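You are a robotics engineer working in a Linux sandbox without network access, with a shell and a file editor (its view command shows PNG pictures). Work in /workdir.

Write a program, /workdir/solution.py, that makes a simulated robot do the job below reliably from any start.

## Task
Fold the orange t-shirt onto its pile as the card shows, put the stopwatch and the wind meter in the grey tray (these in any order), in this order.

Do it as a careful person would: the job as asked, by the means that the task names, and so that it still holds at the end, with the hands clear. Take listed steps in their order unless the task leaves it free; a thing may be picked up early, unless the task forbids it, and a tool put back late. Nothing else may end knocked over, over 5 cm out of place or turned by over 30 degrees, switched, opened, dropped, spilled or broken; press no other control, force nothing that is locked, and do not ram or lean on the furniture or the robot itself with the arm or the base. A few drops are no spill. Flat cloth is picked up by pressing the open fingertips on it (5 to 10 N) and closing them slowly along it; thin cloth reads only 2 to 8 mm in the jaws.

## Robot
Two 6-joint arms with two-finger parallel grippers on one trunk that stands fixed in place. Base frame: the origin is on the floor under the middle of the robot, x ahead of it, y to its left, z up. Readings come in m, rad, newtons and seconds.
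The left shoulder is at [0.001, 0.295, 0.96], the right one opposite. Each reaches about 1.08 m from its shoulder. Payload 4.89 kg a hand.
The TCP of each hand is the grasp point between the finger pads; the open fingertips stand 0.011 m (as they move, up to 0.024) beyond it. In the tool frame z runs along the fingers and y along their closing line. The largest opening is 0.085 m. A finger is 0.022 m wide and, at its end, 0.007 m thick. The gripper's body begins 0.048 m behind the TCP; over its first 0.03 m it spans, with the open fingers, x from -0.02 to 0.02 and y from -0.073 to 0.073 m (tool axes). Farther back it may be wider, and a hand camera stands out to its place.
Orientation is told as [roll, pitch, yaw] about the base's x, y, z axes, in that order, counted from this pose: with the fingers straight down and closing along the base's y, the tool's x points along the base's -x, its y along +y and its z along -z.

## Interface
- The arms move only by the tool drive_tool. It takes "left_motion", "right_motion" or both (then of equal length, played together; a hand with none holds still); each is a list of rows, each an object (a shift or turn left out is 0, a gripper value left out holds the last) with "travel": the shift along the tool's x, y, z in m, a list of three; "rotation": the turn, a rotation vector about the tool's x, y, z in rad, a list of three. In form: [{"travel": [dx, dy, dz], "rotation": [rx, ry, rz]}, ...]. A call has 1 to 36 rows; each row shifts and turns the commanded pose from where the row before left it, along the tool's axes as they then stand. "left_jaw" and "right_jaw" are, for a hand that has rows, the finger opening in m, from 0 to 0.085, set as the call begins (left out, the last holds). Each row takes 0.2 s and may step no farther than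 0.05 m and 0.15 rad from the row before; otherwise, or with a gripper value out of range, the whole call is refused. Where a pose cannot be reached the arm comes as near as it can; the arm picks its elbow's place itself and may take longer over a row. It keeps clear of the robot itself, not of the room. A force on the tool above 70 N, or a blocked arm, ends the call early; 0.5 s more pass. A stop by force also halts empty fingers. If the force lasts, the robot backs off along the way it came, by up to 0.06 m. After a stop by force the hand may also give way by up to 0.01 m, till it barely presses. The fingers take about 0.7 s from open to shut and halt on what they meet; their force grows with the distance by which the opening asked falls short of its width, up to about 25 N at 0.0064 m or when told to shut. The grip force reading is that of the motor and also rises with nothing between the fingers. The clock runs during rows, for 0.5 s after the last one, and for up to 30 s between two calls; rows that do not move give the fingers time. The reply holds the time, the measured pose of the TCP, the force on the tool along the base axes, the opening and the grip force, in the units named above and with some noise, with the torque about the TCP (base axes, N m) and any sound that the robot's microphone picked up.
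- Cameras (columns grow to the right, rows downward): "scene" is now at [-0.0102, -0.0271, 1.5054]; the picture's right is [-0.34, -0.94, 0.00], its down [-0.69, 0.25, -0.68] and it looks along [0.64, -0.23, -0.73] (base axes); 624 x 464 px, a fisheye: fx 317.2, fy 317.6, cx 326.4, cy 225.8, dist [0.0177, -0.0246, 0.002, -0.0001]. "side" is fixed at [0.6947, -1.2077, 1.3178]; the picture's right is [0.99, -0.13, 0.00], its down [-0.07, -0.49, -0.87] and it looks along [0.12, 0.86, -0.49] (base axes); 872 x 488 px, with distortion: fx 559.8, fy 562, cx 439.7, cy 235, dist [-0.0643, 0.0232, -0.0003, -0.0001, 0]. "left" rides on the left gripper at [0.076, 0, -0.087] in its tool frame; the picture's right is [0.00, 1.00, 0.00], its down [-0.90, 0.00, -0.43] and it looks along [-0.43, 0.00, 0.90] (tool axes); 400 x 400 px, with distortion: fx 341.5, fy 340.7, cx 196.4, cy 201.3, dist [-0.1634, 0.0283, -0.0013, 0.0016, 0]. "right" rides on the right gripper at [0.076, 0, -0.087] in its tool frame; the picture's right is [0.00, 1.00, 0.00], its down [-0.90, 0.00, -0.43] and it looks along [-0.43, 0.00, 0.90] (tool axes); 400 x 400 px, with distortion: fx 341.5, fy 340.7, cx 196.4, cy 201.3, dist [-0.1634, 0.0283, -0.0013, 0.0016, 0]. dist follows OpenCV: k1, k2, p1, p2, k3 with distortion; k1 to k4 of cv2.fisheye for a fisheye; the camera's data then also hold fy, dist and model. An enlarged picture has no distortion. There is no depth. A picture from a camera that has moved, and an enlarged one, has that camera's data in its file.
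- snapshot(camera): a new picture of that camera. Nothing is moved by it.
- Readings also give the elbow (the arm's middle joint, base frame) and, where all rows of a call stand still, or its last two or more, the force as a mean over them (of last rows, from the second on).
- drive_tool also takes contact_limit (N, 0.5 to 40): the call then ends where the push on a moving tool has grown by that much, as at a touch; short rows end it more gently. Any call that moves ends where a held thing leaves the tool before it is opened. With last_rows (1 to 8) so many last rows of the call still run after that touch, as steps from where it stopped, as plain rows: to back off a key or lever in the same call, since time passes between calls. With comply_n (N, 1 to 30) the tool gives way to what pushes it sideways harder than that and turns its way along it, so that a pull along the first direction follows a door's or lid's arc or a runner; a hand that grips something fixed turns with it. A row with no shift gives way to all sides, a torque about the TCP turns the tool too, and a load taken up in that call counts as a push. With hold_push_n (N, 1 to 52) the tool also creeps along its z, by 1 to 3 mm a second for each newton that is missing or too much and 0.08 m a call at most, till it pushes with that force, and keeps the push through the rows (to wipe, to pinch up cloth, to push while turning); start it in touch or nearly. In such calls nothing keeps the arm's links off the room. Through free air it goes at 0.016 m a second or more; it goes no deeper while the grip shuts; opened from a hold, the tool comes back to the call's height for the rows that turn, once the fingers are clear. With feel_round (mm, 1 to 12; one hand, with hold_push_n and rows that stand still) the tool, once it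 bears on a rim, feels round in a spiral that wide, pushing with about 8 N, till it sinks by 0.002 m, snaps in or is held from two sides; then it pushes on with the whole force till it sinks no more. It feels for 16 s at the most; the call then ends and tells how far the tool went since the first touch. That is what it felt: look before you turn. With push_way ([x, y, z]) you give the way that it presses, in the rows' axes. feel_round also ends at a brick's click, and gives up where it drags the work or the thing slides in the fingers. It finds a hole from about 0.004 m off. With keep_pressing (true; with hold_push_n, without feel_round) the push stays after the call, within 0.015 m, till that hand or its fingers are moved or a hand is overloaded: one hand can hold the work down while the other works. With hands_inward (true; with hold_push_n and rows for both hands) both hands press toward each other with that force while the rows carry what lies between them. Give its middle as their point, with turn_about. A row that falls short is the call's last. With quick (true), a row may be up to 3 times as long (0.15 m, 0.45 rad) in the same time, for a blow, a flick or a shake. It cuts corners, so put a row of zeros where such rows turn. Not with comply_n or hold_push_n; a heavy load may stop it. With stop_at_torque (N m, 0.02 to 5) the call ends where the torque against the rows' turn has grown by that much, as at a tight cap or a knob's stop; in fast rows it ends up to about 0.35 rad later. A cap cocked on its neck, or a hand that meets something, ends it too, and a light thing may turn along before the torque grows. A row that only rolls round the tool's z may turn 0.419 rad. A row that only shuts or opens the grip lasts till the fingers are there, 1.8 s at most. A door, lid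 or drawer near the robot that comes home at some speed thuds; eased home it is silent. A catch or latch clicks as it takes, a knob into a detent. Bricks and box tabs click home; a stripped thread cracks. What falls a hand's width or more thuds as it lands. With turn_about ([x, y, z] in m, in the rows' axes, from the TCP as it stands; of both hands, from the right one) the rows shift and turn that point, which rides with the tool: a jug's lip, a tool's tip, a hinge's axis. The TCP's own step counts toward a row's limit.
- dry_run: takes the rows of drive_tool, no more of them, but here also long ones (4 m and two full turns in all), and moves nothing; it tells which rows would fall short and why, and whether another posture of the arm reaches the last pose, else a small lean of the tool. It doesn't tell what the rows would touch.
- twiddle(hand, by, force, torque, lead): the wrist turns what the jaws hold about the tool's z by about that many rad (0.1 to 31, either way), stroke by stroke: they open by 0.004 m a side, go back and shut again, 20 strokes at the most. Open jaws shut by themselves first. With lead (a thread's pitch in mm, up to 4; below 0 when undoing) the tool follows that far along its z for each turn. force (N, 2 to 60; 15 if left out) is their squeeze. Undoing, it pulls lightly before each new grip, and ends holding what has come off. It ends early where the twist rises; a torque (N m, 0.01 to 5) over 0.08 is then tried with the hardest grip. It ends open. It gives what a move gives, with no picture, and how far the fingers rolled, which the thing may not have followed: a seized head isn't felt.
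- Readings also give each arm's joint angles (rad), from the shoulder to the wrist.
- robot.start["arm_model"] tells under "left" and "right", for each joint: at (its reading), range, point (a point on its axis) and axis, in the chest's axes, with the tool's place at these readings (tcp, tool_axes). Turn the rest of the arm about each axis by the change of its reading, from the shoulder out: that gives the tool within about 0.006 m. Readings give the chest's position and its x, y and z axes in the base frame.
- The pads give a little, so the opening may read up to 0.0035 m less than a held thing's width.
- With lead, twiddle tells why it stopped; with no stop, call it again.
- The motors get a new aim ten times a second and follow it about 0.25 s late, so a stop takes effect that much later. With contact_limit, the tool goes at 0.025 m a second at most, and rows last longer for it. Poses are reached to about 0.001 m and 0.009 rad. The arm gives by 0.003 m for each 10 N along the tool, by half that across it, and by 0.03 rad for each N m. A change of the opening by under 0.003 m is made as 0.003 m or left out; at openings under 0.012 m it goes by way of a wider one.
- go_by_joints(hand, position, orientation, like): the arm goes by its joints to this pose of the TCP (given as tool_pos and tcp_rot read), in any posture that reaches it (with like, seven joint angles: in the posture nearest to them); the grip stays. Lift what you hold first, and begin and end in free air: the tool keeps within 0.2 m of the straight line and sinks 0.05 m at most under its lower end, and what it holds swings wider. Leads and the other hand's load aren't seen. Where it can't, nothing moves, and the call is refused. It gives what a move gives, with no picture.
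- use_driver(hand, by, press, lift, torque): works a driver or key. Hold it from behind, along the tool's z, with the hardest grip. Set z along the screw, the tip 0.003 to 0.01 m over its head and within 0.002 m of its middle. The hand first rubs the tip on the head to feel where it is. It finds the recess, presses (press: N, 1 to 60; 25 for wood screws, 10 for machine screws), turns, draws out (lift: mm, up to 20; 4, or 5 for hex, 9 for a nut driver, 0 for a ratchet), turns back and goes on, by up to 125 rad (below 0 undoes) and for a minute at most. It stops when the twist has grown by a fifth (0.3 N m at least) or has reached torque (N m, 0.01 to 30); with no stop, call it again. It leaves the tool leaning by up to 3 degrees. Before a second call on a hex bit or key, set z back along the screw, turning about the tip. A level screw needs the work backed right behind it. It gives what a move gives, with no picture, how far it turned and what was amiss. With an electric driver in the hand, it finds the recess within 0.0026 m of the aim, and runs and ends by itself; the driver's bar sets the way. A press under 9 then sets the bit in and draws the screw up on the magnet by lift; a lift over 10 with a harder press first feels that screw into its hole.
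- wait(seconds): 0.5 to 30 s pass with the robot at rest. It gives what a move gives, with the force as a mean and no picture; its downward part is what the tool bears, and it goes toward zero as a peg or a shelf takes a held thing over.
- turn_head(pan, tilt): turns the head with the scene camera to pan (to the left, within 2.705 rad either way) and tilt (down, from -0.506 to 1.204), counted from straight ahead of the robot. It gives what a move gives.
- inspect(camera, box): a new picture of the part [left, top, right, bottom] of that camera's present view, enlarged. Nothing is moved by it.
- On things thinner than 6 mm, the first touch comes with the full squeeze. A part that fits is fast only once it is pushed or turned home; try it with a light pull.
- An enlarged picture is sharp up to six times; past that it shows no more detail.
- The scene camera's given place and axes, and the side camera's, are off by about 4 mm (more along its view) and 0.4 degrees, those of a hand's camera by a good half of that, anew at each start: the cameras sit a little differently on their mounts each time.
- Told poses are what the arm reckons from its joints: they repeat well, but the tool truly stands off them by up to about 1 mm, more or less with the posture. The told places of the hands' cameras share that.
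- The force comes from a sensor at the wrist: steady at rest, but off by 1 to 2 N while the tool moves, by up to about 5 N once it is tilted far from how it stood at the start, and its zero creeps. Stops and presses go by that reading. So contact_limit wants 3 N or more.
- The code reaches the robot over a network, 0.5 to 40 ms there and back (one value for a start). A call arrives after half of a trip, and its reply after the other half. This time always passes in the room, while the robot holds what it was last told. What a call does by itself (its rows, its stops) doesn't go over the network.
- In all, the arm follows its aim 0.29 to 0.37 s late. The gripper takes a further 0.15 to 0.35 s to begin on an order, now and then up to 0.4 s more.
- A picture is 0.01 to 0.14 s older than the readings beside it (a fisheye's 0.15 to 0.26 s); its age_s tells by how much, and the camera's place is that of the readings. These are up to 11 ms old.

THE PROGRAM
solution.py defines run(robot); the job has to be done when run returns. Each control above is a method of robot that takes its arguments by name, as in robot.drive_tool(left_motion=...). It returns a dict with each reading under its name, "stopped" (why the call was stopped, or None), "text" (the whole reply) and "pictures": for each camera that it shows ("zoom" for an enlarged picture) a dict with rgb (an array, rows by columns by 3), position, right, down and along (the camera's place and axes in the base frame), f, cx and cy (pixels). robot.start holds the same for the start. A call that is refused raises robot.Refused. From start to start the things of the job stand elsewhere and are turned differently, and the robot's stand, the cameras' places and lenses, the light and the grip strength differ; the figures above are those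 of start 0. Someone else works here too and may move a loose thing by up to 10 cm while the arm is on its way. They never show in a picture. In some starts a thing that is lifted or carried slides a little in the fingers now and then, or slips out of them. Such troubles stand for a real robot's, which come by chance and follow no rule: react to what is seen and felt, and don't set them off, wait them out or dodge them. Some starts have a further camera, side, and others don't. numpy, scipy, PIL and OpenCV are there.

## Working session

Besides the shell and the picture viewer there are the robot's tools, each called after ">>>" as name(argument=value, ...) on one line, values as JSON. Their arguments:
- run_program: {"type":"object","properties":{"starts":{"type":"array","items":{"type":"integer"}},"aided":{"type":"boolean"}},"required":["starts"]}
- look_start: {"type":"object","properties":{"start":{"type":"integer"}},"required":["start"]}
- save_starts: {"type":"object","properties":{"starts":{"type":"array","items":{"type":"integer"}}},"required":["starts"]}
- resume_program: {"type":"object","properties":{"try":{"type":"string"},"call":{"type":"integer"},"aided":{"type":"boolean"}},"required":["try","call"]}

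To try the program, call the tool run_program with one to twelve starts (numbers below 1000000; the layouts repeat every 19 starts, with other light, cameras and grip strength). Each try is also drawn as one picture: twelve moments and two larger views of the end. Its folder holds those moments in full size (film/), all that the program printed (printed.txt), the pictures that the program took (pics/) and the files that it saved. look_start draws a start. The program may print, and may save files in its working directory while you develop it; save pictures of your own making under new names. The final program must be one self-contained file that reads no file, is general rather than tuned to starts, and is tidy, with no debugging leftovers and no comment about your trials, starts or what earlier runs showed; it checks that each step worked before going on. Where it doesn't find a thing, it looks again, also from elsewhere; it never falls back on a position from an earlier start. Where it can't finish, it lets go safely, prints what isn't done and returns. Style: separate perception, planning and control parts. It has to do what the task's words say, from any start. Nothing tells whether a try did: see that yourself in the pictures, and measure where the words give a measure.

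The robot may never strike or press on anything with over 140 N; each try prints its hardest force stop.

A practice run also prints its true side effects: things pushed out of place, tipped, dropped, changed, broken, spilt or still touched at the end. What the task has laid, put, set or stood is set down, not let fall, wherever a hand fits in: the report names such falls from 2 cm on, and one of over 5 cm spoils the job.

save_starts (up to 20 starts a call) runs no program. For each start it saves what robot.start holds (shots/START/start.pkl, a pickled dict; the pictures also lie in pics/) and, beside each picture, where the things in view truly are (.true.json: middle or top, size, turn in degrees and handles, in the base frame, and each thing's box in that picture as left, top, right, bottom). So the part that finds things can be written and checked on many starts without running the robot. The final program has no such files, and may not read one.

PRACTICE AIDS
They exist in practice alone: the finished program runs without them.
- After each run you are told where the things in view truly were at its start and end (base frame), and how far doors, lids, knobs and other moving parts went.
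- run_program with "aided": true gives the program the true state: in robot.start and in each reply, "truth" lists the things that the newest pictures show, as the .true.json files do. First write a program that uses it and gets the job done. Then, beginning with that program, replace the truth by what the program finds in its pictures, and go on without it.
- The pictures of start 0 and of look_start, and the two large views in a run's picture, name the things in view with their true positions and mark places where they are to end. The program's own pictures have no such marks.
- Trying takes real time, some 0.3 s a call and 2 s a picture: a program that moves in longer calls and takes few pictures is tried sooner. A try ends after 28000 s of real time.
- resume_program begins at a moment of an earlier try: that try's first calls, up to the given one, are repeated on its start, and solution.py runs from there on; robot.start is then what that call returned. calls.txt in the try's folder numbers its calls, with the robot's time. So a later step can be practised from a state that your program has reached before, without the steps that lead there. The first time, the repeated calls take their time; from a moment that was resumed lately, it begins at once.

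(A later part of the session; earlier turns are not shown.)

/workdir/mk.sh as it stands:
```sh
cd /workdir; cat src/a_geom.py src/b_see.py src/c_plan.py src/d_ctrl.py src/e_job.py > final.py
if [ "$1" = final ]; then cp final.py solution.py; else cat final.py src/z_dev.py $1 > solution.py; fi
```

```bash
cd /workdir && cat src/d_ctrl.py
```

```text
# --------------------------------------------------------------------------
# Control
# --------------------------------------------------------------------------

STILL_ROW = {"travel": [0, 0, 0], "rotation": [0, 0, 0]}
MOST_ROWS = 36
SHUT = 0.0
USUAL_TABLE = 0.74               # the table's height until it has been touched


class Hands:
    """Moves the two arms and keeps their latest readings."""

    def __init__(self, robot):
        self.robot = robot
        self.readings = robot.start
        chest = np.array(robot.start["chest position"])
        self.arms = {h: Arm(robot.start["arm_model"][h], chest) for h in HANDS}
        self.rests = {h: rest_pose(self.arms[h]) for h in HANDS}
        self.jaws = dict.fromkeys(HANDS, WIDE_OPEN)
        self.table = USUAL_TABLE

    def pose(self, hand):
        axes = Rotation.from_euler("xyz", self.readings[hand + "_tcp_rot"]).as_matrix() @ TOOL_DOWN
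        return np.array(self.readings[hand + "_tool_pos"], float), axes

    def opening(self, hand):
        return self.readings[hand + "_opening"]

    def tip(self, hand):
        p, axes = self.pose(hand)
        return p + tip_length(self.opening(hand)) * axes[:, 2]

    def holds(self, hand):
        return self.jaws[hand] == SHUT and self.opening(hand) > 0.0015

    def drive(self, rows, jaws, **options):
        """One call of drive_tool; gives the reason why it was stopped, if it was."""
        self.jaws.update(jaws)
        options.update({h + "_motion": rows[h] for h in rows})
        options.update({h + "_jaw": float(jaws[h]) for h in jaws})
        self.readings = self.robot.drive_tool(**options)
        return self.readings.get("stopped")

    def set_jaws(self, jaws, rows=1, **options):
        self.drive({h: [STILL_ROW] * rows for h in jaws}, jaws, **options)

    def follow(self, keys, step=0.04, turn=0.13, jaws=(), rest=0, **options):
        """Pass through the poses `keys` of each hand; tells whether no touch and no lost grip stopped the way."""
        last = {h: self.pose(h) for h in keys}
        poses = {h: way + way[-1:] * rest for h, way in subdivide(last, keys, step, turn).items()}
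        while all(poses.values()):
            rows = {h: [{"travel": (axes.T @ (q - p)).tolist(),
                         "rotation": Rotation.from_matrix(axes.T @ next_axes).as_rotvec().tolist()}
                        for (p, axes), (q, next_axes) in zip([last[h]] + way, way[:MOST_ROWS])] for h, way in poses.items()}
            stopped = self.drive(rows, dict(jaws), **options)
            if stopped:
                alarm = re.search(r"row (\d+).*left the tool", stopped)
                if not alarm or any(self.jaws[h] == SHUT and not self.holds(h) for h in keys):
                    return False
                last = {h: self.pose(h) for h in keys}
                poses = subdivide(last, {h: way[int(alarm[1]):] for h, way in poses.items()}, step, turn)
            else:
                last = {h: way[:MOST_ROWS][-1] for h, way in poses.items()}
                poses = {h: way[MOST_ROWS:] for h, way in poses.items()}
        return True

    def feel(self, hand, pose):
        """Go toward `pose` till something is touched; tells whether it was. A jolt can pass for a touch, so it is done twice."""
        for attempt in range(4):
            before = self.pose(hand)[0]
            if self.follow({hand: [pose]}, 0.005, contact_limit=7 if attempt else 5):
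                return False
            if attempt and np.linalg.norm(self.pose(hand)[0] - before) < 0.002:
                break
        return True

    def rise(self, hands, height):
        self.follow({h: [shifted(self.pose(h), height * UP)] for h in hands})

    def travel(self, goals, jaws=(), holding=()):
        """Bring hands to `goals`, well above the table; an idle hand goes to rest."""
        goals = {h: goals.get(h, self.rests[h]) for h in HANDS if h not in holding}
        for _ in range(2):
            now = {h: self.pose(h) for h in HANDS}
            ways = (free_ways(self.arms, now, goals, self.rests, self.table + 0.13)
                    or free_ways(self.arms, now, goals, self.rests, self.table + 0.06))
            if ways is None:
                raise Trouble("the arms are in each other's way")
            if not self.follow(ways, 0.049, 0.145, {**dict.fromkeys(ways, WIDE_OPEN), **dict(jaws)}, rest=1):
                raise Trouble("an arm was stopped on its way")
            if all(np.linalg.norm(self.pose(h)[0] - goals[h][0]) < 0.03 for h in goals):
                return
        raise Trouble("an arm did not get where it was sent")

    def rest(self):
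        self.travel({})

    def touch_table(self, hand, spot):
        """Measure the table's height with the open fingertips."""
        pose = standing(spot, grip_frame(unit(flat(spot - self.arms[hand].base))), WIDE_OPEN)
        self.travel({hand: shifted(pose, 0.05 * UP)})
        if not self.feel(hand, shifted(pose, -0.05 * UP)):
            raise Trouble("the table is not where it seemed to be")
        self.table = self.tip(hand)[2]
        self.rise([hand], 0.04)

    def pinch(self, aims, opening, thickness, holding=()):
        """Press the open fingertips on cloth of this thickness at each (point, axes) and close them along it."""
        poses = {h: standing(point + thickness * UP, axes, opening) for h, (point, axes) in aims.items()}
        self.travel({h: shifted(poses[h], 0.015 * UP) for h in poses}, dict.fromkeys(poses, opening), holding)
        self.follow({h: [poses[h]] for h in poses})
        self.set_jaws(dict.fromkeys(poses, SHUT), 2, hold_push_n=6)
        for force in (8, 10, None):
            missed = [h for h in poses if not -0.0013 < self.opening(h) - thickness < 0.007]
            if not missed:
                return
            self.set_jaws(dict.fromkeys(missed, opening))
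            if force:
                self.follow({h: [poses[h]] for h in missed})
                self.set_jaws(dict.fromkeys(missed, opening), 4, hold_push_n=force)
                self.set_jaws(dict.fromkeys(missed, SHUT), 2, hold_push_n=force)
        raise Trouble("the cloth does not come up between the fingers")

    def pinch_both(self, plan, opening, thickness):
        """The two pinches that begin a plan: at once, or the first hand leaning aside for the second."""
        first, second = plan.first, other(plan.first)
        aims = {h: (plan.tips[h][0], plan.axes[h][int(h == second)]) for h in HANDS}
        if gap(*(self.arms[h].solve(*tip_pose(*aims[h])) for h in HANDS)) > ARM_GAP - 0.004:
            self.pinch(aims, opening, thickness)
            return
        self.pinch({first: aims[first]}, opening, thickness)
        self.follow({first: [standing(plan.tips[first][1] + (thickness + 0.005) * UP, plan.axes[first][1], SHUT)]})
        self.pinch({second: aims[second]}, opening, thickness, [first])

    def lay_cloth(self, plan, stages, release):
        """Take the pinched cloth through a plan, in stages of (last key, step, rows of rest), and slip out of it."""
        begin = 2
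        for end, step, rest in stages:
            if not self.follow(plan.poses(begin, end), step, rest=rest) or not all(map(self.holds, HANDS)):
                raise Trouble("the shirt slipped from a hand or caught on something")
            begin = end
        self.set_jaws(dict.fromkeys(HANDS, release))
        self.follow(plan.poses(begin), 0.025)

    def slide(self, hand, plan):
        """Press on a thing with the open fingertips and take it along the plan's way."""
        opening, force = 0.08, 24
        poses = [standing(*key, opening) for key in zip(plan.tips[hand], plan.axes[hand])]
        self.travel({hand: shifted(poses[0], 0.02 * UP)}, {hand: opening})
        self.follow({hand: poses[:1]}, 0.01)
        self.set_jaws({hand: opening}, 5, hold_push_n=force)
        sunk = (self.pose(hand)[0] - poses[0][0]) * UP
        if abs(sunk[2]) < 0.015:
            self.follow({hand: [shifted(pose, sunk) for pose in poses[1:]]}, 0.02, 0.09, hold_push_n=force)
        self.follow({hand: [shifted(self.pose(hand), 0.06 * UP)]}, jaws={hand: WIDE_OPEN})

    def pat(self, hand, plan):
        """Press the open fingertips lightly on the cloth at each key of the plan."""
        opening = 0.06
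        poses = [standing(*key, opening) for key in zip(plan.tips[hand], plan.axes[hand])]
        self.travel({hand: shifted(poses[0], 0.06 * UP)}, {hand: opening})
        for pose in poses:
            self.follow({hand: [shifted(pose, height * UP) for height in (0.06, 0.035)]})
            self.feel(hand, pose)
            self.follow({hand: [shifted(pose, 0.06 * UP)]}, 0.02)

    def push(self, hand, plan):
        """Come down behind a thing, push it along the plan's way and draw back."""
        poses = plan.poses(0, None, WIDE_OPEN)[hand]
        self.travel({hand: shifted(poses[0], 0.07 * UP)})
        if not self.feel(hand, poses[1]) and self.follow({hand: poses[2:-2]}, 0.02, 0.07, contact_limit=15):
            self.follow({hand: poses[-2:]})
        else:
            self.rise([hand], 0.09)

    def take(self, hand, pose, width, opening):
        """Come down along the fingers to `pose`, or as far as can be, and grip; tells whether this width is held."""
        self.follow({hand: [shifted(pose, -0.03 * pose[1][:, 2])]}, jaws={hand: opening})
        if self.feel(hand, pose):
            self.rise([hand], 0.005)
        self.set_jaws({hand: SHUT}, 2)
        if self.holds(hand) and abs(self.opening(hand) - width) < 0.008:
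            return True
        self.release(hand, opening)
        return False

    def lower(self, hand, pose):
        """Bring what is held over `pose` and lower it till it touches; tells whether it did so at about that height."""
        self.follow({hand: [shifted(pose, (self.pose(hand)[0] - pose[0]) * UP)]}, rest=1)
        return self.feel(hand, shifted(pose, -0.012 * UP)) and self.holds(hand) and self.pose(hand)[0][2] < pose[0][2] + 0.011

    def release(self, hand, opening):
        """Open the fingers and draw them out along themselves."""
        self.set_jaws({hand: opening})
        p, axes = self.pose(hand)
        self.follow({hand: [(p - 0.06 * axes[:, 2], axes)]}, 0.03)

    def let_go(self):
        """Lower whatever is held onto the table, open the fingers and lift them clear."""
        held = list(filter(self.holds, HANDS))
        if held:
            height = min(self.tip(h)[2] for h in held) - self.table - 0.004
            self.follow({h: [shifted(self.pose(h), -height * UP)] for h in held}, 0.02, contact_limit=5)
            self.set_jaws({h: min(self.opening(h) + 0.02, WIDE_OPEN) for h in held})
            self.rise(held, 0.08)


class Eyes:
    """Aims the cameras, keeps a map of the table and searches it."""

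    LOOKS = {SHIRT: (0.6, 0.4, 0.002), PILE: (0.4, 0.22, 0.0015), TRAY: (0.35, 0.15, 0.001),
             STOPWATCH: (0.3, 0.15, 0.001), WIND_METER: (0.3, 0.15, 0.001)}      # height, half the side, cell

    def __init__(self, hands):
        self.hands, self.arms = hands, hands.arms
        self.map = None

    def snapshot(self, camera):
        picture = dict(self.hands.robot.snapshot(camera=camera)["pictures"][camera])
        picture["arms"] = np.vstack([self.arms[h].spheres(*self.hands.pose(h), self.hands.opening(h)) for h in HANDS])
        return picture

    def survey(self):
        """Draw a new map of the table from the head's camera, with the hands out of its way."""
        self.hands.rest()
        self.map = TopView([0.55, 0, self.hands.table + 0.005], 1.35, 0.005, [])
        for pan in (-0.8, 0.8, 0):
            self.hands.robot.turn_head(pan=pan, tilt=0.8)
            self.map.add(self.snapshot("scene"))

    def picture_of(self, point, height, hand=None, along=None):
        """A picture from a hand's camera, taken from straight above `point` if it can be."""
        views = {h: view_pose(arm, arm.solve(*self.hands.pose(h)), point, height, along) for h, arm in self.arms.items()}
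        hand = hand or min(HANDS, key=lambda h: views[h][0] + 0.1 * strain(self.arms[h], [point], 0.7))
        self.hands.travel({hand: views[hand][1]})
        picture = self.snapshot(hand)
        self.map.add(picture)
        return picture

    def view_of(self, name, point, picture, raised=0.0):
        """What a picture shows round `point`, at the height of the named thing's top."""
        return TopView([*point[:2], self.hands.table + SIZES[name][2] + raised], *self.LOOKS[name][1:], [picture])

    def look(self, name, point, hand=None, along=None, raised=0.0, higher=0.0):
        top = np.array([*point[:2], self.hands.table + SIZES[name][2]])
        return self.view_of(name, point, self.picture_of(top, self.LOOKS[name][0] + higher, hand, along), raised)

    def reach(self):
        """How far each cell of the map lies from the nearer shoulder."""
        return np.min([distance(self.map.points, arm.base) for arm in self.arms.values()], 0)

    def explore(self, near):
        """Look with a hand at the nearest patch by the table that the map does not show; tells whether there was one."""
        view = self.map
        table = view.hull(view.morph(view.bare() | view.colour(SHIRT), cv2.MORPH_CLOSE, 0.025))
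        hidden = (view.space(~view.seen) > 0.03) & view.morph(table, cv2.MORPH_DILATE, 0.2)
        spots = view.points[hidden & (np.abs(self.reach() - 0.68) < 0.3) & (view.points[..., 0] > 0.1)]
        if len(spots):
            self.picture_of(spots[distance(spots, near).argmin()], 0.55)
        return len(spots) > 0

    def likely_places(self, name, guess):
        """Where to look for a thing: at `guess`, then wherever a map hints at it."""
        if guess:
            yield guess.origin
            self.survey()
        ruled_out = self.reach() > 1.2
        for _ in range(8):
            place = glimpse(name, self.map.without(ruled_out))
            if place is not None:
                yield place
                ruled_out |= distance(self.map.points, place) < half_span(name)
            elif not self.explore(guess.origin if guess else self.map.centre):
                return

    def locate(self, name, guess, hand=None, raised=0.0):
        """The frame of the thing named, on the table's top, from a close look that has it near its middle."""
        along = guess.ahead if guess and name == SHIRT else None
        for place in self.likely_places(name, guess):
            higher = 0.0
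            for _ in range(4):
                view = self.look(name, place, hand, along, raised, higher)
                frame = find(name, view)
                if frame and distance(frame.origin, place) < 0.05:
                    return Frame([*frame.origin[:2], self.hands.table], frame.angle)
                hint = frame.origin if frame else glimpse(name, view)
                if hint is not None and distance(hint, place) > 0.015:
                    place = hint
                elif higher:
                    break
                else:
                    higher = 0.08
        raise Trouble(f"the {name} is not to be found")
```

```bash
cd /workdir && cat src/b_see.py; cat src/z_dev.py
```

```text
# --------------------------------------------------------------------------
# Perception
# --------------------------------------------------------------------------

def project(picture, points):
    """The pixels at which a picture shows points of the base frame."""
    offset = points - np.asarray(picture["position"])
    depth = np.maximum(offset @ np.asarray(picture["along"]), 1e-3)
    x, y = offset @ np.asarray(picture["right"]) / depth, offset @ np.asarray(picture["down"]) / depth
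    k = picture.get("dist")
    if k is not None and picture.get("model") == "fisheye":
        radius = np.hypot(x, y) + 1e-9
        angle = np.arctan(radius)
        scale = angle * np.polyval([*k[3::-1], 1], angle**2) / radius
        x, y = x * scale, y * scale
    elif k is not None:
        square = np.minimum(x * x + y * y, 1.5)
        scale = 1 + k[0] * square + k[1] * square**2 + k[4] * square**3
        x, y = (x * scale + 2 * k[2] * x * y + k[3] * (square + 2 * x * x),
                y * scale + k[2] * (square + 2 * y * y) + 2 * k[3] * x * y)
    return picture["f"] * x + picture["cx"], picture.get("fy", picture["f"]) * y + picture["cy"]


class TopView:
    """A map of the level plane through `centre`, drawn from pictures; the table's white is 1."""

    def __init__(self, centre, half, cell, pictures):
        steps = np.arange(-half, half, cell)
        x, y = np.meshgrid(centre[0] - steps, centre[1] - steps, indexing="ij")
        self.points, self.cell = np.stack([x, y, np.full_like(x, centre[2])], -1), cell
        self.centre = np.array(centre, float)
        self.rgb, self.sharpness = np.zeros(self.points.shape, "f4"), np.zeros(x.shape)
        for picture in pictures:
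            self.add(picture)

    @property
    def seen(self):
        return self.sharpness > 0

    def add(self, picture):
        """Draw in what a picture shows better than the earlier ones, leaving out what the arms hide."""
        rgb, eye = picture["rgb"].astype("f4"), np.asarray(picture["position"])
        light = rgb.min(-1)
        white = np.maximum(np.median(rgb[light >= np.percentile(light, 80)], axis=0), 170)
        column, row = (a.astype("f4") for a in project(picture, self.points))
        rays = unit(self.points - eye)
        facing = rays @ np.asarray(picture["along"])
        shown = (facing > 0.55) & (column > 2) & (column < rgb.shape[1] - 3) & (row > 2) & (row < rgb.shape[0] - 3)
        for *centre, radius in picture["arms"]:
            shown &= rays @ (centre - eye) < np.sqrt(max(dot(centre - eye, centre - eye) - radius**2, 0))
        sharpness = shown * facing * rays[..., 2] / (self.centre[2] - eye[2])
        better = sharpness > self.sharpness
        self.rgb[better] = cv2.remap(rgb / white, column, row, cv2.INTER_LINEAR)[better]
        self.sharpness[better] = sharpness[better]

    def without(self, mask):
        """A copy of the map that does not show the cells of `mask`."""
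        view = copy.copy(self)
        view.rgb, view.sharpness = self.rgb * ~mask[..., None], self.sharpness * ~mask
        return view

    def space(self, mask):
        """How far each cell lies inside a mask."""
        return cv2.distanceTransform(np.pad(mask, 1).astype("u1"), cv2.DIST_L2, 5)[1:-1, 1:-1] * self.cell

    def depth(self, mask):
        """How far each cell lies inside a mask or, below 0, outside it."""
        return self.space(mask) - self.space(~mask)

    def largest(self, mask):
        return max(self.blobs(mask, 0.0, np.inf), key=np.sum, default=mask)

    def hull(self, mask):
        """The convex hull of a mask's largest patch."""
        corners = cv2.convexHull(cv2.findNonZero(self.largest(mask).astype("u1")))
        return cv2.fillConvexPoly(np.zeros(mask.shape, "u1"), corners, 1) > 0

    def before(self, mask):
        """The cells that lie between the robot and a mask's largest patch, with a margin."""
        ray, far = np.degrees(heading(self.points) + np.pi).astype(int), distance(self.points, 0)
        patch, first = self.largest(mask), np.full(361, np.inf)
        np.minimum.at(first, ray[patch], far[patch])
        return self.morph(far < first[ray], cv2.MORPH_DILATE, 0.04)

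    def cells(self, points):
        """The indices of the cells in which points lie."""
        index = np.round((self.points[0, 0] - points)[..., :2] / self.cell).astype(int)
        return tuple(np.moveaxis(index.clip(0, len(self.points) - 1), -1, 0))

    def morph(self, mask, how, size):
        kernel = cv2.getStructuringElement(cv2.MORPH_ELLIPSE, (round(size / self.cell) | 1,) * 2)
        return cv2.morphologyEx(mask.astype("u1"), how, kernel) > 0

    def blobs(self, mask, least, most):
        """The patches of a mask, holes filled, whose area lies between the bounds; the most central first."""
        patches = []
        for contour in cv2.findContours(mask.astype("u1"), cv2.RETR_EXTERNAL, cv2.CHAIN_APPROX_NONE)[0]:
            if least < cv2.contourArea(contour) * self.cell**2 < most:
                patches.append(cv2.drawContours(np.zeros(mask.shape, "u1"), [contour], 0, 1, -1) > 0)
        return sorted(patches, key=lambda patch: distance(self.middle(patch), self.centre))

    def middle(self, patch):
        return self.points[patch].mean(0)

    def outline(self, patch):
        """The points of a patch's border, but for those where the view ends."""
        inner, seen = (self.morph(mask, cv2.MORPH_ERODE, size * self.cell) for mask, size in ((patch, 3), (self.seen, 7)))
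        return self.points[patch & ~inner & seen]

    def colour(self, name):
        """Where the map has the colour of the thing named."""
        red, green, blue = np.moveaxis(self.rgb, -1, 0)
        if name == STOPWATCH:
            return (green - blue > 0.27 * green + 0.04) & (green - blue > 0.68 * (red - blue)) & (green < 1.15 * red)
        if name == WIND_METER:
            return (green - red > 0.15 * green + 0.03) & (green - blue > 0.1 * green)
        orange = (red - blue > 0.2 * (red + green + blue)) & (red > 0.25) & (green < 0.78 * red)
        return self.morph(orange, cv2.MORPH_OPEN, 3 * self.cell)

    def folded_cloth(self, most):
        """The patches of folded shirts, with the print filled in even where it reaches an edge."""
        return [whole for patch in self.blobs(self.colour(SHIRT), 0.022, most)
                for whole in self.blobs(self.morph(patch, cv2.MORPH_CLOSE, 0.045), 0.033, most)]

    def small_things(self):
        """Where the stopwatch and the wind meter are, with a margin."""
        mask = self.morph(self.colour(STOPWATCH) | self.colour(WIND_METER), cv2.MORPH_CLOSE, 0.03)
        return self.morph(mask, cv2.MORPH_DILATE, 0.01)

    def bare(self):
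        """Where the map shows nothing but the table's white, in light or shade."""
        return (self.rgb.min(-1) > 0.72) & (np.ptp(self.rgb, axis=-1) < 0.16)


def fit_box(outline, angle):
    """The middle of a folded shape that points about along `angle`, with its length and width."""
    def misfit(trial):
        local = Frame(outline[0], trial).local(outline)
        edges = np.percentile(local, [4, 96], axis=0)
        return np.minimum(np.abs(local[:, None] - edges).min((1, 2)), 0.012).mean()

    frame = Frame(outline[0], min(angle + np.radians(np.arange(-25, 25, 0.25)), key=misfit))
    local = frame.local(outline)
    low, high = np.percentile(local, [4, 96], axis=0)
    x, y = (local - (low + high) / 2).T
    sides, ends = np.abs(x) < 0.4 * (high - low)[0], np.abs(y) < 0.4 * (high - low)[1]
    right, left = np.median(local[sides & (y < 0), 1]), np.median(local[sides & (y > 0), 1])
    near, far = np.median(local[ends & (x < 0), 0]), np.percentile(local[ends & (x > 0), 0], 92)
    return frame.moved((near + far) / 2, (left + right) / 2), far - near, left - right


def find_shirt(view):
    """The middle of the spread shirt, pointing to the collar; it is measured from the hem and the side seams."""
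    for patch in view.blobs(view.colour(SHIRT), 0.14, 0.28):
        points, orange = view.points[view.seen][::23], patch[view.seen][::23]
        trials = [Frame(view.middle(patch), angle).moved(-0.024) for angle in np.radians(np.arange(0, 360, 3))]
        frame = max(trials, key=lambda trial: np.mean(footprints(points, {SHIRT: trial}, 0.0) == orange))
        for _ in range(2):
            x, y = frame.local(view.outline(patch)).T
            hem = np.median(x[(x < x.min() + 0.05) & (np.abs(y) < 0.14)])
            body = (x > hem + 0.03) & (x < hem + 0.24)
            sides = [body & (side * y > 0.1) for side in (-1, 1)]
            if min(side.sum() for side in sides) < 20:
                return None
            slope, offset = np.mean([np.polyfit(x[side] - hem, y[side], 1) for side in sides], 0)
            frame = frame.moved(hem, offset, np.arctan(slope))
        return frame.moved(SIZES[SHIRT][0] / 2)


def find_pile(view):
    """The pile's middle, pointing to the collars: away from the print, which lies toward the fold."""
    for patch in view.folded_cloth(0.09):
        white = view.morph(patch, cv2.MORPH_ERODE, 0.02) & (view.rgb[..., 2] > 0.45)
        outline = view.outline(patch)
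        if white.any() and len(outline) * view.cell > 0.55:
            return fit_box(outline, heading(view.middle(patch) - view.middle(white)))[0]


def find_small(view, name):
    """The middle of the wind meter, pointing along it, or of the stopwatch, pointing to its buttons."""
    length, width, _ = SIZES[name]
    mask = view.morph(view.colour(name), cv2.MORPH_CLOSE, 0.024)
    for patch in view.blobs(mask, 0.35 * length * width, 2 * length * width):
        middle, sides, angle = cv2.minAreaRect(view.points[patch][:, :2].astype("f4"))
        if abs(max(sides) - length) > 0.025 or min(sides) > width + 0.025:
            continue
        frame = Frame([*middle, view.centre[2]], np.radians(angle + 90 * (sides[1] > sides[0])))
        if name == STOPWATCH:
            ring = np.abs(distance(view.points, frame.origin) - width / 2 - 0.003) < 0.003
            buttons = ring & view.seen & (view.rgb.max(-1) < 0.33)
            if buttons.any():
                frame = Frame(frame.origin, heading(view.middle(buttons) - frame.origin))
        return frame


def find_tray(view):
    """The tray's middle, square with its walls: four dark bands between a light floor and the table."""
    nominal = SIZES[TRAY][0] / 2 - 0.006 + 2 * view.cell
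    contents = view.small_things()
    light, shown = view.rgb.max(-1), view.seen & ~contents
    steps = np.arange(-int(0.115 / view.cell), int(0.115 / view.cell) + 1) * view.cell
    offsets = -np.stack(np.meshgrid(steps, steps, [0], indexing="ij"), -1)[:, :, 0]

    def mean_over(image, weights):
        return cv2.filter2D(image.astype("f4"), -1, (weights / weights.sum()).astype("f4"))

    def lightness(weights, power=1):
        return (mean_over(light**power * shown, weights) + 0.05 * 0.8**power) / (mean_over(shown, weights) + 0.05)

    middle = distance(offsets, 0) < 0.035
    floor = lightness(middle)
    grey = mean_over((np.ptp(view.rgb, axis=-1) < 0.14) & view.seen | contents, middle) > 0.9
    blemish = np.sqrt(np.maximum(lightness(middle, 2) - floor**2, 0)) + 0.1 * distance(view.points, view.centre)

    def best_at(angle, half, band=3.5 * view.cell):
        contrasts = []
        for wall in angle + np.arange(4) * np.pi / 2:
            out, along = np.moveaxis(Frame([0, 0, 0], wall).local(offsets), -1, 0)
            outer, inner = (lightness(np.maximum(1 - 2 * np.abs((out - half) / band - side), 0) * (np.abs(along) < 0.055))
                            for side in (0.5, -0.5))
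            contrasts.append(np.minimum(outer, floor + 0.1) - inner)
        score = grey * (0.7 * np.min(contrasts, 0) + 0.3 * np.mean(contrasts, 0) - 0.7 * blemish)
        return score.max(), angle, half, tuple(view.points.reshape(-1, 3)[score.argmax()])

    _, angle, _, _ = max(best_at(angle, nominal, 0.005 + 2.5 * view.cell) for angle in np.radians(np.arange(0, 90, 5)))
    _, _, half, _ = max(best_at(angle, half) for half in nominal + np.linspace(-0.003, 0.003, 5))
    score, angle, _, place = max(best_at(angle, half) for angle in angle + np.radians(np.arange(-4, 5)))
    if score > 0.17 - 24 * view.cell:
        return Frame(place, angle)


def find(name, view):
    """The frame of the thing named, or None where the map does not show it."""
    if name in (STOPWATCH, WIND_METER):
        return find_small(view, name)
    return {SHIRT: find_shirt, PILE: find_pile, TRAY: find_tray}[name](view)


def glimpse(name, view):
    """Where the thing named may be, though the map shows it only roughly or in part."""
    if name == TRAY:
        frame = find_tray(view)
        return frame and frame.origin
    length, width, _ = SIZES[name]
    mask = view.colour(name) if name in (SHIRT, PILE) else view.morph(view.colour(name), cv2.MORPH_CLOSE, 0.024)
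    for patch in view.blobs(mask, (0.5 if name == SHIRT else 0.33) * length * width, 1.8 * length * width):
        return view.middle(patch)


def measure_fold(view, angle):
    """The middle, length and width of the folded cloth in view, and how far any of it sticks out at the sides."""
    for patch in view.folded_cloth(0.3):
        outline = view.outline(patch)
        frame, length, width = fit_box(outline, angle)
        return frame, length, width, np.abs(frame.local(outline)[:, 1]).max() - width / 2
    raise Trouble("the shirt is not where it was laid")


def place_in_hand(view, name, grip):
    """How far along the grip's line the middle of the thing in the fingers lies, from its end under the camera."""
    along, across = grip.local(view.points[view.morph(view.colour(name), cv2.MORPH_OPEN, 0.003)]).T
    offsets = along[np.abs(across) < 0.013] - SIZES[name][0] / 2
    offsets = offsets[np.abs(offsets) < 0.03]
    return offsets.max() if len(offsets) else 0.0


def tray_has_gone(view, tray):
    """Whether a partial view lacks a wall of the tray: a dark band with a lighter one outside it."""
    shown = view.seen & ~view.small_things()
    for wall in np.arange(4) * np.pi / 2:
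        out, along = np.moveaxis(tray.moved(turn=wall).moved(SIZES[TRAY][0] / 2).local(view.points), -1, 0)
        outer, inner = (view.rgb[shown & (np.abs(along) < 0.06) & (np.abs(out - place) < 0.006)].max(-1)
                        for place in (0.008, -0.009))
        if min(len(outer), len(inner)) * view.cell**2 > 2e-4 and np.percentile(outer, 75) < np.percentile(inner, 25) + 0.2:
            return True
    return False


import builtins, time, sys, traceback, pickle
_log=open('log.txt','w'); _t0=time.time(); _n=[0]; _J=[]; _T={}; _U=[]; _P=[]
def log(*a): builtins.print(*a,file=_log,flush=True)
def print(*a): builtins.print(*a); log('PRINT',*a)
def fu(F):
    if F is None: return None
    if not _U: return [*F.origin[:2].round(3).tolist(),round(np.degrees(F.angle))]
    return [*_U[0].local(F.origin).round(3).tolist(),round(np.degrees(wrap(F.angle-_U[0].angle)))]
def _truth(r):
    N={'folded orange t-shirt':PILE,'open day tray':TRAY,'stopwatch':STOPWATCH,'wind meter':WIND_METER}; _T.clear()
    for t in r.get('truth') or []:
        if 'centre' not in t: continue
        if t['name'] in N:
            n=N[t['name']]
            if n==PILE and t['centre'][2]<0.76: n='low'
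            _T[n]=Frame(t['centre'],np.radians(t['yaw']+90))
        elif t['name']=='orange t-shirt': _T['cloth']=t
def _wrap():
    g=globals(); d=Hands.drive
    def drive(s,rows,jaws,**o):
        r=d(s,rows,jaws,**o); l=s.readings; f=sys._getframe(1); names=[]
        while f and len(names)<3:
            if f.f_code.co_name not in('follow','drive','w'): names.append(f.f_code.co_name)
            f=f.f_back
        log('<'.join(names[:2]),'t=%.1f r=%.0f'%(l['time_s'],time.time()-_t0),*['|%s %s F%s op %.4f g %.0f'%(h[0],np.round(l[h+'_tool_pos'],3).tolist(),l[h+'_force'],l[h+'_opening'],l[h+'_grasp_force']) for h in rows],[(k,str(v)[:130]) for k,v in l.items() if 'short' in k or 'sound' in k or (k=='stopped' and v)] or '')
        return r
    Hands.drive=drive
    def after(obj,name,fn):
        o=obj[name] if isinstance(obj,dict) else getattr(obj,name)
        def w(*a,**k):
            t=time.process_time(); r=o(*a,**k)
            try: fn(r,a,time.process_time()-t)
            except Exception: log(traceback.format_exc())
            return r
        if isinstance(obj,dict): obj[name]=w
        else: setattr(obj,name,w)
    def save(v,tag,mark=None):
        _n[0]+=1; im=(v.rgb*220).clip(0,255).astype('u1')[...,::-1].copy()
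        if mark is not None:
            F,L,W=mark; i,j=v.cells(np.array([F.at(a*L/2,b*W/2) for a,b in((-1,-1),(-1,1),(1,1),(1,0),(1.3,0),(1,0),(1,-1))])); cv2.polylines(im,[np.stack([j,i],-1).astype('i4')],True,(255,0,0),1)
        cv2.imwrite('m_%02d_%s.png'%(_n[0],tag.replace(' ','')),im)
    def found(r,a,t):
        n,v=a
        if n==SHIRT and r and not _U: _U.append(r.moved(-0.854))
        e=''
        if r and n in _T:
            T=_T[n]; q=r.facing(T.angle,{TRAY:np.pi/2,WIND_METER:np.pi}.get(n,2*np.pi)); e='err %s %.0f'%((1000*(q.origin-T.origin)[:2]).round(),np.degrees(wrap(q.angle-T.angle)))
            if n==PILE: e+=' top %s low %s'%(fu(T),fu(_T.get('low')))
        log('FOUND',n,fu(r),e,'m_%02d'%(_n[0]+1)); save(v,n,r and (r,*SIZES[n][:2]))
        if n==PILE: cloth()
    def cloth():
        if 'cloth' in _T and PILE in _T and _T['cloth']['top_z']>0.79:
            t=_T['cloth']; P=_T[PILE]; log('TRUE  top %.3f'%(t['top_z']-0.781),(1000*P.local(t['centre'])).round(),[[*(1000*P.local(c)).round().astype(int).tolist(),round(1000*(c[2]-0.781))] for c in t['own_corners']+[t['neck']]])
    def measured(r,a,t): log('FOLD ',fu(r[0]),'L %.3f W %.3f out %.3f'%r[1:],'m_%02d'%(_n[0]+1)); save(a[0],'fold',r[:3]); cloth()
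    after(g,'find',found); after(g,'measure_fold',measured)
    after(g,'glimpse',lambda r,a,t:log('GLIMPSE',a[0],r if r is None else fu(Frame(r,0))[:2],'cpu %.1f'%t))
    def inhand(r,a,t): log('INHAND %.4f'%r,'true %.4f'%a[2].local(_T[a[1]].origin)[0] if a[1] in _T else '','m_%02d'%(_n[0]+1)); save(a[0],'hand',(a[2],*SIZES[a[1]][:2]))
    after(g,'place_in_hand',inhand)
    def gone(r,a,t):
        v,T=a; ins=0.07-np.abs(T.local(v.points)).max(-1); b=(np.abs(ins-0.009)<0.003)&v.seen
        log('GONE',r,'cells',b.sum(),np.percentile(v.rgb[b].max(-1),[10,40,60,90]).round(2) if b.any() else '','true %.3f'%distance(T.origin,_T[TRAY].origin) if TRAY in _T else '','m_%02d'%(_n[0]+1)); save(v,'gone',(T,.14,.14))
    after(g,'tray_has_gone',gone)
    for n in('plan_pressing','plan_carry','plan_halving','plan_sides_in'):
        after(g,n,lambda p,a,t,n=n:log('plan',n,'cost %.2f slack %.3f'%(p.cost,p.slack),p.flips,p.first,'cpu %.1f'%t))
    after(g,'choose_layout',lambda L,a,t:log('LAYOUT',fu(L.strip),L.side,L.hem_hand,fu(L.pile),L.edges,'cpu %.0f'%t))
    def spot(r,a,t):
        log('SPOT ',fu(r)); v=copy.copy(a[0]); v.rgb=v.rgb*np.where(a[1][...,None],[0.7,1,0.7],np.where(a[2][...,None],[0.7,0.7,1],1)); save(v,'map',r and (r,2*a[4],2*a[4]))
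    after(g,'free_spot',spot)
    after(g,'plan_push',lambda p,a,t:log('PUSH  wall %.1f off %.3f to'%a[2:4],fu(a[4][-1]),'slack %.3f'%p.slack))
    after(Hands,'touch_table',lambda r,a,t:log('TABLE %.4f'%a[0].table))
    after(Eyes,'snapshot',lambda r,a,t:_P.append(r))
_wrap()
class _R:
    def __init__(s,r): s.r=r
    def __getattr__(s,n): return getattr(s.r,n)
    def snapshot(s,camera):
        r=s.r.snapshot(camera=camera); _truth(r); return r
_run=run
def run(robot):
    try: _run(_R(robot))
    except Exception: log(traceback.format_exc()); builtins.print('CRASH')
    pickle.dump(_P,open('pics.pkl','wb')); log('END')
```

```bash
cd /workdir && cat src/a_geom.py; ls runs; grep -h "^PUSH\|^FOUND pile\|^FOUND t-shirt pile" runs/023_start8/log.txt | head -40
```

```text
import collections
import copy
import itertools
import re

import cv2
import numpy as np
from scipy.optimize import least_squares
from scipy.spatial.transform import Rotation

HANDS = ("left", "right")
UP = np.array([0.0, 0.0, 1.0])
TOOL_DOWN = np.diag([-1.0, 1.0, -1.0])
TIP = 0.024                      # shut fingertips beyond the TCP
FINGER_WIDTH = 0.022
FINGER_THICKNESS = 0.007
WIDE_OPEN = 0.085
CAMERA_PLACE = np.array([0.076, 0.0, -0.087])

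SHIRT, PILE, TRAY, STOPWATCH, WIND_METER = "t-shirt", "pile", "tray", "stopwatch", "wind meter"
SIZES = {SHIRT: (0.49, 0.365, 0.003), PILE: (0.244, 0.215, 0.041), TRAY: (0.14, 0.14, 0.025),
         STOPWATCH: (0.055, 0.055, 0.018), WIND_METER: (0.10, 0.04, 0.019)}     # length, width, height
SLEEVES = (0.18, 0.55)           # the band from one sleeve's end to the other's
TRAY_WALL, TRAY_FLOOR = 0.005, 0.004


class Trouble(Exception):
    """A step did not work and trying again did not help."""


# --------------------------------------------------------------------------
# Geometry and the arms' model
# --------------------------------------------------------------------------

def other(hand):
    return HANDS[hand == "left"]


def dot(a, b):
    return (a * b).sum(-1)


def unit(a):
    a = np.asarray(a, float)
    return a / np.linalg.norm(a, axis=-1, keepdims=True)


def flat(a):
    return np.asarray(a, float) * [1, 1, 0]


def distance(a, b):
    """The level distance between points."""
    return np.linalg.norm(flat(a - b), axis=-1)


def left_of(a):
    return a[..., [1, 0, 2]] * [-1, 1, 0]


def heading(a):
    return np.arctan2(a[..., 1], a[..., 0])


def direction(angle):
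    angle = np.asarray(angle, float)
    return np.stack([np.cos(angle), np.sin(angle), 0 * angle], -1)


def wrap(angle):
    return (angle + np.pi) % (2 * np.pi) - np.pi


class Frame:
    """A level frame on the table: a point and a direction ahead."""

    def __init__(self, origin, angle):
        self.origin, self.angle = np.array(origin, float), float(angle)
        self.ahead = direction(self.angle)
        self.left = left_of(self.ahead)

    def at(self, ahead, left=0.0, up=0.0):
        return self.origin + ahead * self.ahead + left * self.left + up * UP

    def local(self, points):
        offset = np.asarray(points) - self.origin
        return np.stack([offset @ self.ahead, offset @ self.left], -1)

    def moved(self, ahead=0.0, left=0.0, turn=0.0):
        return Frame(self.at(ahead, left), self.angle + turn)

    def toward(self, goal, share):
        return Frame(self.origin + share * flat(goal.origin - self.origin),
                     self.angle + share * wrap(goal.angle - self.angle))

    def facing(self, angle, step):
        """The frame turned by whole steps so that it points most nearly along `angle`."""
        return self.moved(turn=step * np.round(wrap(angle - self.angle) / step))

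    def grid(self, length, width, count=7):
        """Points that cover a rectangle about the origin."""
        steps = np.linspace(-0.5, 0.5, count)
        return self.at(length * steps[:, None, None], width * steps[:, None]).reshape(-1, 3)

    def outside(self, points, length, width):
        """How far points lie outside a rectangle about the origin."""
        return np.linalg.norm(np.maximum(np.abs(self.local(points)) - [length / 2, width / 2], 0), axis=-1)


def footprints(points, things, margin):
    """Whether points lie within `margin` of any of the things, given as frames by their names."""
    near = np.zeros(np.shape(points)[:-1], bool)
    for name, frame in things.items():
        near |= frame.outside(points, *SIZES[name][:2]) <= margin
        if name == SHIRT:
            near |= frame.moved((SIZES[SHIRT][0] - SLEEVES[0]) / 2).outside(points, *SLEEVES) <= margin
    return near


def grip_frame(line, lean=0.0, pitch=0.0, flip=1):
    """Tool axes for fingers that close across the level `line`.

    `pitch` tips the fingers along the line, `lean` to its left; `flip` turns
    the hand by half a turn about them.
    """
    lean = np.asarray(lean, float)[..., None]
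    pitch = np.asarray(pitch, float)[..., None]
    side = left_of(line)
    y = (side * np.cos(lean) + UP * np.sin(lean)) * flip
    z = (side * np.sin(lean) - UP * np.cos(lean)) * np.cos(pitch) + line * np.sin(pitch)
    y = np.broadcast_to(y, z.shape)
    return np.stack([np.cross(y, z), y, z], -1)


def tip_length(opening):
    """How far the fingertips stand beyond the TCP at this opening."""
    return 0.0245 - 0.0135 * (opening / WIDE_OPEN) ** 2.2


def tip_pose(tip, axes, opening=0.0):
    """The pose that puts the point between the fingertips at `tip`."""
    return tip - tip_length(opening) * axes[:, 2], axes


def standing(point, axes, opening):
    """The pose whose lowest fingertip is level with `point`, the fingers on either side of it."""
    return tip_pose(point + tip_sag(axes, opening) * UP, axes, opening)


def shifted(pose, shift):
    return pose[0] + shift, pose[1]


def tip_sag(axes, opening):
    """How far the lowest fingertip corner lies under the point between the tips."""
    return abs(axes[2, 0]) * FINGER_WIDTH / 2 + abs(axes[2, 1]) * (opening / 2 + FINGER_THICKNESS)


class Arm:
    """Closed-form model of one arm (elbow up), with its links as capsules."""

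    RADII = np.array([0.06, 0.062, 0.045, 0.045, 0.045, 0.045, 0.028, 0.022, 0.014])

    def __init__(self, model, chest):
        points, axes = np.array(model["point"]), np.array(model["axis"])
        normal = axes[1]
        self.base = points[0] + chest
        self.sign = -np.sign(axes[0][2])
        self.upper = np.linalg.norm(np.cross(points[3] - points[1], normal))
        self.fore = np.linalg.norm(np.cross(points[4] - points[3], normal))
        self.wrist_offset = (points[5] - points[0]) @ normal
        self.upper_offset = (points[1] - points[0]) @ normal
        self.wrist = abs((points[6] - points[5]) @ axes[5])
        self.tool = abs((np.array(model["tcp"]) - points[5]) @ axes[6])
        self.roll_limit = min(np.abs(model["range"][6]).min(), np.pi) - 0.12

    def solve(self, p, axes):
        """Spare reach outward and inward, the two last joint angles and the links at the given poses."""
        p = np.broadcast_to(p, axes.shape[:-1])
        x, y, z = axes[..., 0], axes[..., 1], axes[..., 2]
        centre = p - self.tool * z
        out = centre - self.base
        radius = np.hypot(out[..., 0], out[..., 1])
        ahead = direction(heading(out) - np.arcsin(np.clip(self.wrist_offset / radius, -1, 1)))
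        side = left_of(ahead)
        link = unit(np.cross(z, side))
        wrist2 = centre - self.wrist * link
        wrist1 = wrist2 - self.wrist_offset * side
        far, high = dot(wrist1 - self.base, ahead), (wrist1 - self.base)[..., 2]
        span = np.hypot(far, high)
        bend = np.arccos(np.clip((span**2 - self.upper**2 - self.fore**2) / (2 * self.upper * self.fore), -1, 1))
        rise = np.arctan2(far, high) - np.arctan2(self.fore * np.sin(bend), self.upper + self.fore * np.cos(bend))
        elbow = self.base + self.upper * (np.sin(rise)[..., None] * ahead + np.cos(rise)[..., None] * UP)
        shift = self.upper_offset * side
        links = [(self.base + shift, elbow + shift), (elbow + 1.1 * shift, elbow), (elbow, wrist1),
                 (wrist1 - 0.02 * np.sign(self.wrist_offset) * side, wrist2), (wrist2 - 0.02 * link, centre),
                 (centre - 0.02 * z, p - 0.125 * z), (p - 0.075 * z - 0.035 * y, p - 0.075 * z + 0.035 * y),
                 (p - 0.11 * z, p - 0.095 * z + 0.078 * x), (p - 0.07 * z, p)]
        return {"reach": self.upper + self.fore - span,
                "room": span - 0.18,
                "swing": np.arcsin(np.clip(dot(z, side), -1, 1)),
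                "roll": np.arctan2(-dot(y, link), -dot(x, link)),
                "links": np.stack([np.stack(ends, -2) for ends in links], -3)}

    def spheres(self, p, axes, opening):
        """Rows of centre and radius that enclose the arm and its fingers."""
        fingers = [[p + axes @ [0, side * (opening / 2 + out), z] for out, z in ((0.016, -0.06), (0.006, tip_length(opening) - 0.005))]
                   for side in (-1, 1)]
        links = np.concatenate([self.solve(p, axes)["links"][:-2], fingers, [[self.base, self.base - 0.17 * UP]]])
        centres = links[:, :1] + (links[:, 1:] - links[:, :1]) * np.linspace(0, 1, 9)[:, None]
        radii = np.r_[self.RADII[:5] + 0.012, self.RADII[5:7], 0.014, 0.014, 0.075]
        return np.column_stack([centres.reshape(-1, 3), radii.repeat(9)])


def gap(state_a, state_b):
    """The least distance between the two arms."""
    a, b = state_a["links"], state_b["links"]
    along = np.linspace(0, 1, 7)[:, None]
    points = (a[..., :1, :] + (a[..., 1:, :] - a[..., :1, :]) * along)[..., :, None, :, :]
    start = b[..., None, :, :1, :]
    axis = b[..., None, :, 1:, :] - start
    foot = np.clip(dot(points - start, axis) / dot(axis, axis), 0, 1)[..., None]
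    apart = np.linalg.norm(points - start - foot * axis, axis=-1).min(-1)
    return (apart - Arm.RADII[:, None] - Arm.RADII).min((-1, -2))


def lowest(state):
    """The height of the arm's lowest part, the fingers apart."""
    return (state["links"][..., :-1, :, 2].min(-1) - Arm.RADII[:-1]).min(-1)

002_start0
003_start3
004_start11
004_start13
004_start8
005_start13
006_start13
006_start2
006_start6
006_start8
007_start0
007_start1
007_start10
007_start11
007_start13
007_start17
007_start2
007_start3
007_start4
007_start6
007_start8
007_start9
008_start0
008_start1
008_start10
008_start11
008_start13
008_start17
008_start2
008_start3
008_start4
008_start6
008_start8
008_start9
009_start0
009_start1
009_start11
009_start13
009_start17
009_start2
009_start4
009_start6
009_start8
010_start0
010_start1
010_start11
010_start13
010_start2
010_start3
010_start4
010_start6
010_start8
011_start0
011_start1
011_start11
011_start13
011_start17
011_start2
011_start3
011_start4
011_start5
012_start0
012_start1
012_start11
012_start13
012_start17
012_start2
012_start3
012_start4
012_start5
012_start6
012_start8
012_start9
013_start0
013_start1
013_start11
013_start13
013_start17
013_start2
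013_start3
013_start4
013_start5
013_start6
013_start8
013_start9
014_start0
015_start0
015_start1
015_start13
015_start17
015_start2
015_start3
015_start4
015_start5
015_start6
015_start7
015_start8
015_start9
016_start0
016_start1
016_start11
016_start13
016_start17
016_start2
016_start3
016_start4
016_start5
016_start6
016_start8
016_start9
017_start8
018_start19
018_start23
018_start25
018_start27
018_start30
018_start32
018_start35
018_start48
019_start27
020_start27
021_start19
021_start25
021_start30
021_start32
021_start48
021_start54
022_start0
023_start0
023_start1
023_start11
023_start13
023_start17
023_start2
023_start3
023_start4
023_start5
023_start6
023_start7
023_start8
024_start0
024_start10
024_start12
024_start26
024_start5
024_start6
024_start7
024_start9
025_start3
026_start3
027_start24
027_start28
027_start29
027_start31
027_start33
027_start34
027_start37
027_start44
027_start46
027_start49
027_start51
027_start73
FOUND pile [0.965, 0.405, 0] err [-3.  1.] -1 top [0.967, 0.403, 1] low [0.975, 0.407, -1] m_04
FOUND pile [0.966, 0.406, 0] err [-3.  2.] -1 top [0.967, 0.403, 1] low [0.975, 0.407, -1] m_21
FOUND pile [0.677, 0.189, 93] err [2. 1.] -2 top [0.674, 0.19, 95] low [0.666, 0.203, 93] m_22
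PUSH  wall 0.0 off 0.065 to [0.764, 0.433, 48] slack -0.000
FOUND pile [0.759, 0.447, 56] err [-0.  9.] -6 top [0.752, 0.44, 62] low [0.745, 0.446, 61] m_24
PUSH  wall -1.6 off 0.065 to [0.836, 0.374, 38] slack 0.055
FOUND pile [0.836, 0.372, 38] err [ 1. 11.] -5 top [0.827, 0.365, 43] low [0.826, 0.371, 41] m_25
PUSH  wall -1.6 off 0.065 to [0.909, 0.172, 2] slack 0.066
FOUND pile [0.905, 0.163, 0] err [12.  2.] -7 top [0.895, 0.171, 7] low [0.902, 0.179, 5] m_26
PUSH  wall 1.6 off 0.000 to [0.904, 0.405, 0] slack 0.066
FOUND pile [0.915, 0.397, -3] err [12.  8.] -7 top [0.9, 0.4, 4] low [0.907, 0.404, 2] m_27
PUSH  wall 0.0 off -0.020 to [0.966, 0.404, 0] slack 0.060
FOUND pile [0.968, 0.391, -5] err [8. 4.] -6 top [0.96, 0.394, 1] low [0.963, 0.395, -1] m_28
PUSH  wall -1.6 off -0.065 to [0.967, 0.365, 0] slack 0.066
PUSH  wall 1.6 off -0.065 to [0.969, 0.403, -2] slack 0.066
FOUND pile [0.975, 0.396, -5] err [13.  8.] -7 top [0.96, 0.399, 2] low [0.964, 0.4, -1] m_29
PUSH  wall 1.6 off -0.065 to [0.977, 0.424, 0] slack 0.066
FOUND pile [0.977, 0.418, -1] err [11. 10.] -6 top [0.962, 0.419, 5] low [0.969, 0.422, 3] m_30
PUSH  wall -1.6 off -0.030 to [0.977, 0.406, 0] slack 0.066
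PUSH  wall 1.6 off -0.060 to [0.977, 0.424, 0] slack 0.066
PUSH  wall 0.0 off -0.065 to [0.977, 0.418, -1] slack 0.066
```

```bash
cd /workdir && export OMP_NUM_THREADS=1 OPENBLAS_NUM_THREADS=1 && sh mk.sh && time python3 /tmp/pu2.py 027_start51 027_start49 2>&1 | cut -c1-260
```

```text
027_start51 OK  [0.706, 0.215, 85] w0[0.805,0.397,49] w1[0.74,0.495,23] w-1[0.766,0.408,4] w0[0.973,0.424,2] w1[0.97,0.426,9] clear 0.018
027_start51 OK  [0.706, 0.207, 82] w0[0.791,0.359,54] w1[0.705,0.45,32] w-1[0.747,0.318,3] w1[0.747,0.393,3] w0[0.972,0.403,1] clear 0.032
027_start51 OK  [0.694, 0.202, 87] w0[0.8,0.4,48] w1[0.74,0.488,22] w-1[0.759,0.404,6] w0[0.81,0.402,5] w0[0.978,0.404,5] w1[0.974,0.408,15] w1[0.967,0.422,12] clear 0.018
027_start51 OK  [0.687, 0.203, 85] w0[0.804,0.388,45] w1[0.748,0.465,30] w-1[0.77,0.365,6] w0[0.97,0.402,4] clear 0.035
027_start51 OK  [0.726, 0.215, 88] w0[0.81,0.396,55] w1[0.72,0.497,27] w-1[0.745,0.385,4] w0[0.968,0.405,3] clear 0.035
027_start51 OK  [0.72, 0.236, 84] w0[0.802,0.398,53] w1[0.741,0.463,34] w-1[0.794,0.318,3] w1[0.792,0.318,7] w1[0.78,0.378,4] w0[0.969,0.407,2] clear 0.035
027_start51 OK  [0.709, 0.22, 82] w0[0.808,0.386,47] w1[0.752,0.494,20] w-1[0.772,0.406,5] w0[0.969,0.398,2] clear 0.036
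027_start51 OK  [0.697, 0.218, 85] w0[0.795,0.407,49] w1[0.728,0.502,26] w-1[0.736,0.487,30] w1[0.721,0.506,28] w-1[0.751,0.407,4] w0[0.974,0.41,1] clear 0.032
027_start51 OK  [0.722, 0.221, 83] w0[0.817,0.397,51] w1[0.741,0.499,24] w-1[0.761,0.441,14] w-1[0.773,0.403,5] w0[0.976,0.397,2] clear 0.029
027_start51 OK  [0.694, 0.216, 82] w0[0.801,0.403,46] w1[0.744,0.49,23] w-1[0.758,0.401,7] w0[0.802,0.401,3] w0[0.976,0.412,3] clear 0.028
027_start49 OK  [0.709, 0.227, 82] w0[0.806,0.396,49] w1[0.739,0.499,22] w-1[0.763,0.407,2] w0[0.971,0.424,0] w1[0.969,0.422,8] clear 0.016
027_start49 OK  [0.709, 0.219, 79] w0[0.793,0.36,54] w-1[0.91,0.144,4] w1[0.905,0.4,-1] w0[0.969,0.399,-4] clear 0.025
027_start49 OK  [0.726, 0.22, 82] w0[0.818,0.39,50] w1[0.738,0.5,25] w-1[0.746,0.417,3] w0[0.971,0.398,2] clear 0.027
027_start49 OK  [0.706, 0.219, 81] w0[0.801,0.389,49] w1[0.743,0.471,30] w1[0.727,0.503,23] w-1[0.742,0.401,3] w0[0.969,0.408,0] clear 0.029
027_start49 OK  [0.721, 0.218, 79] w0[0.817,0.369,44] w1[0.737,0.506,24] w-1[0.765,0.375,2] w0[0.972,0.406,1] clear 0.027
027_start49 OK  [0.716, 0.212, 82] w0[0.807,0.37,49] w1[0.73,0.502,18] w-1[0.75,0.409,0] w0[0.799,0.406,-2] w0[0.926,0.405,-2] w0[0.972,0.414,-1] clear 0.025
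027_start49 OK  [0.726, 0.228, 85] w0[0.799,0.396,54] w1[0.723,0.48,31] w-1[0.767,0.342,2] w1[0.759,0.415,2] w0[0.982,0.399,-4] clear 0.014
027_start49 OK  [0.699, 0.207, 85] w0[0.806,0.395,48] w1[0.745,0.5,20] w-1[0.763,0.401,2] w0[0.97,0.411,2] clear 0.025
027_start49 OK  [0.718, 0.218, 81] w0[0.816,0.38,51] w1[0.738,0.494,19] w-1[0.752,0.418,1] w0[0.972,0.392,-4] clear 0.018
027_start49 OK  [0.719, 0.227, 80] w0[0.819,0.38,48] w1[0.744,0.49,25] w1[0.733,0.517,24] w-1[0.75,0.418,1] w0[0.97,0.413,2] clear 0.025
real	0m16.613s
user	0m14.314s
sys	0m0.862s
```

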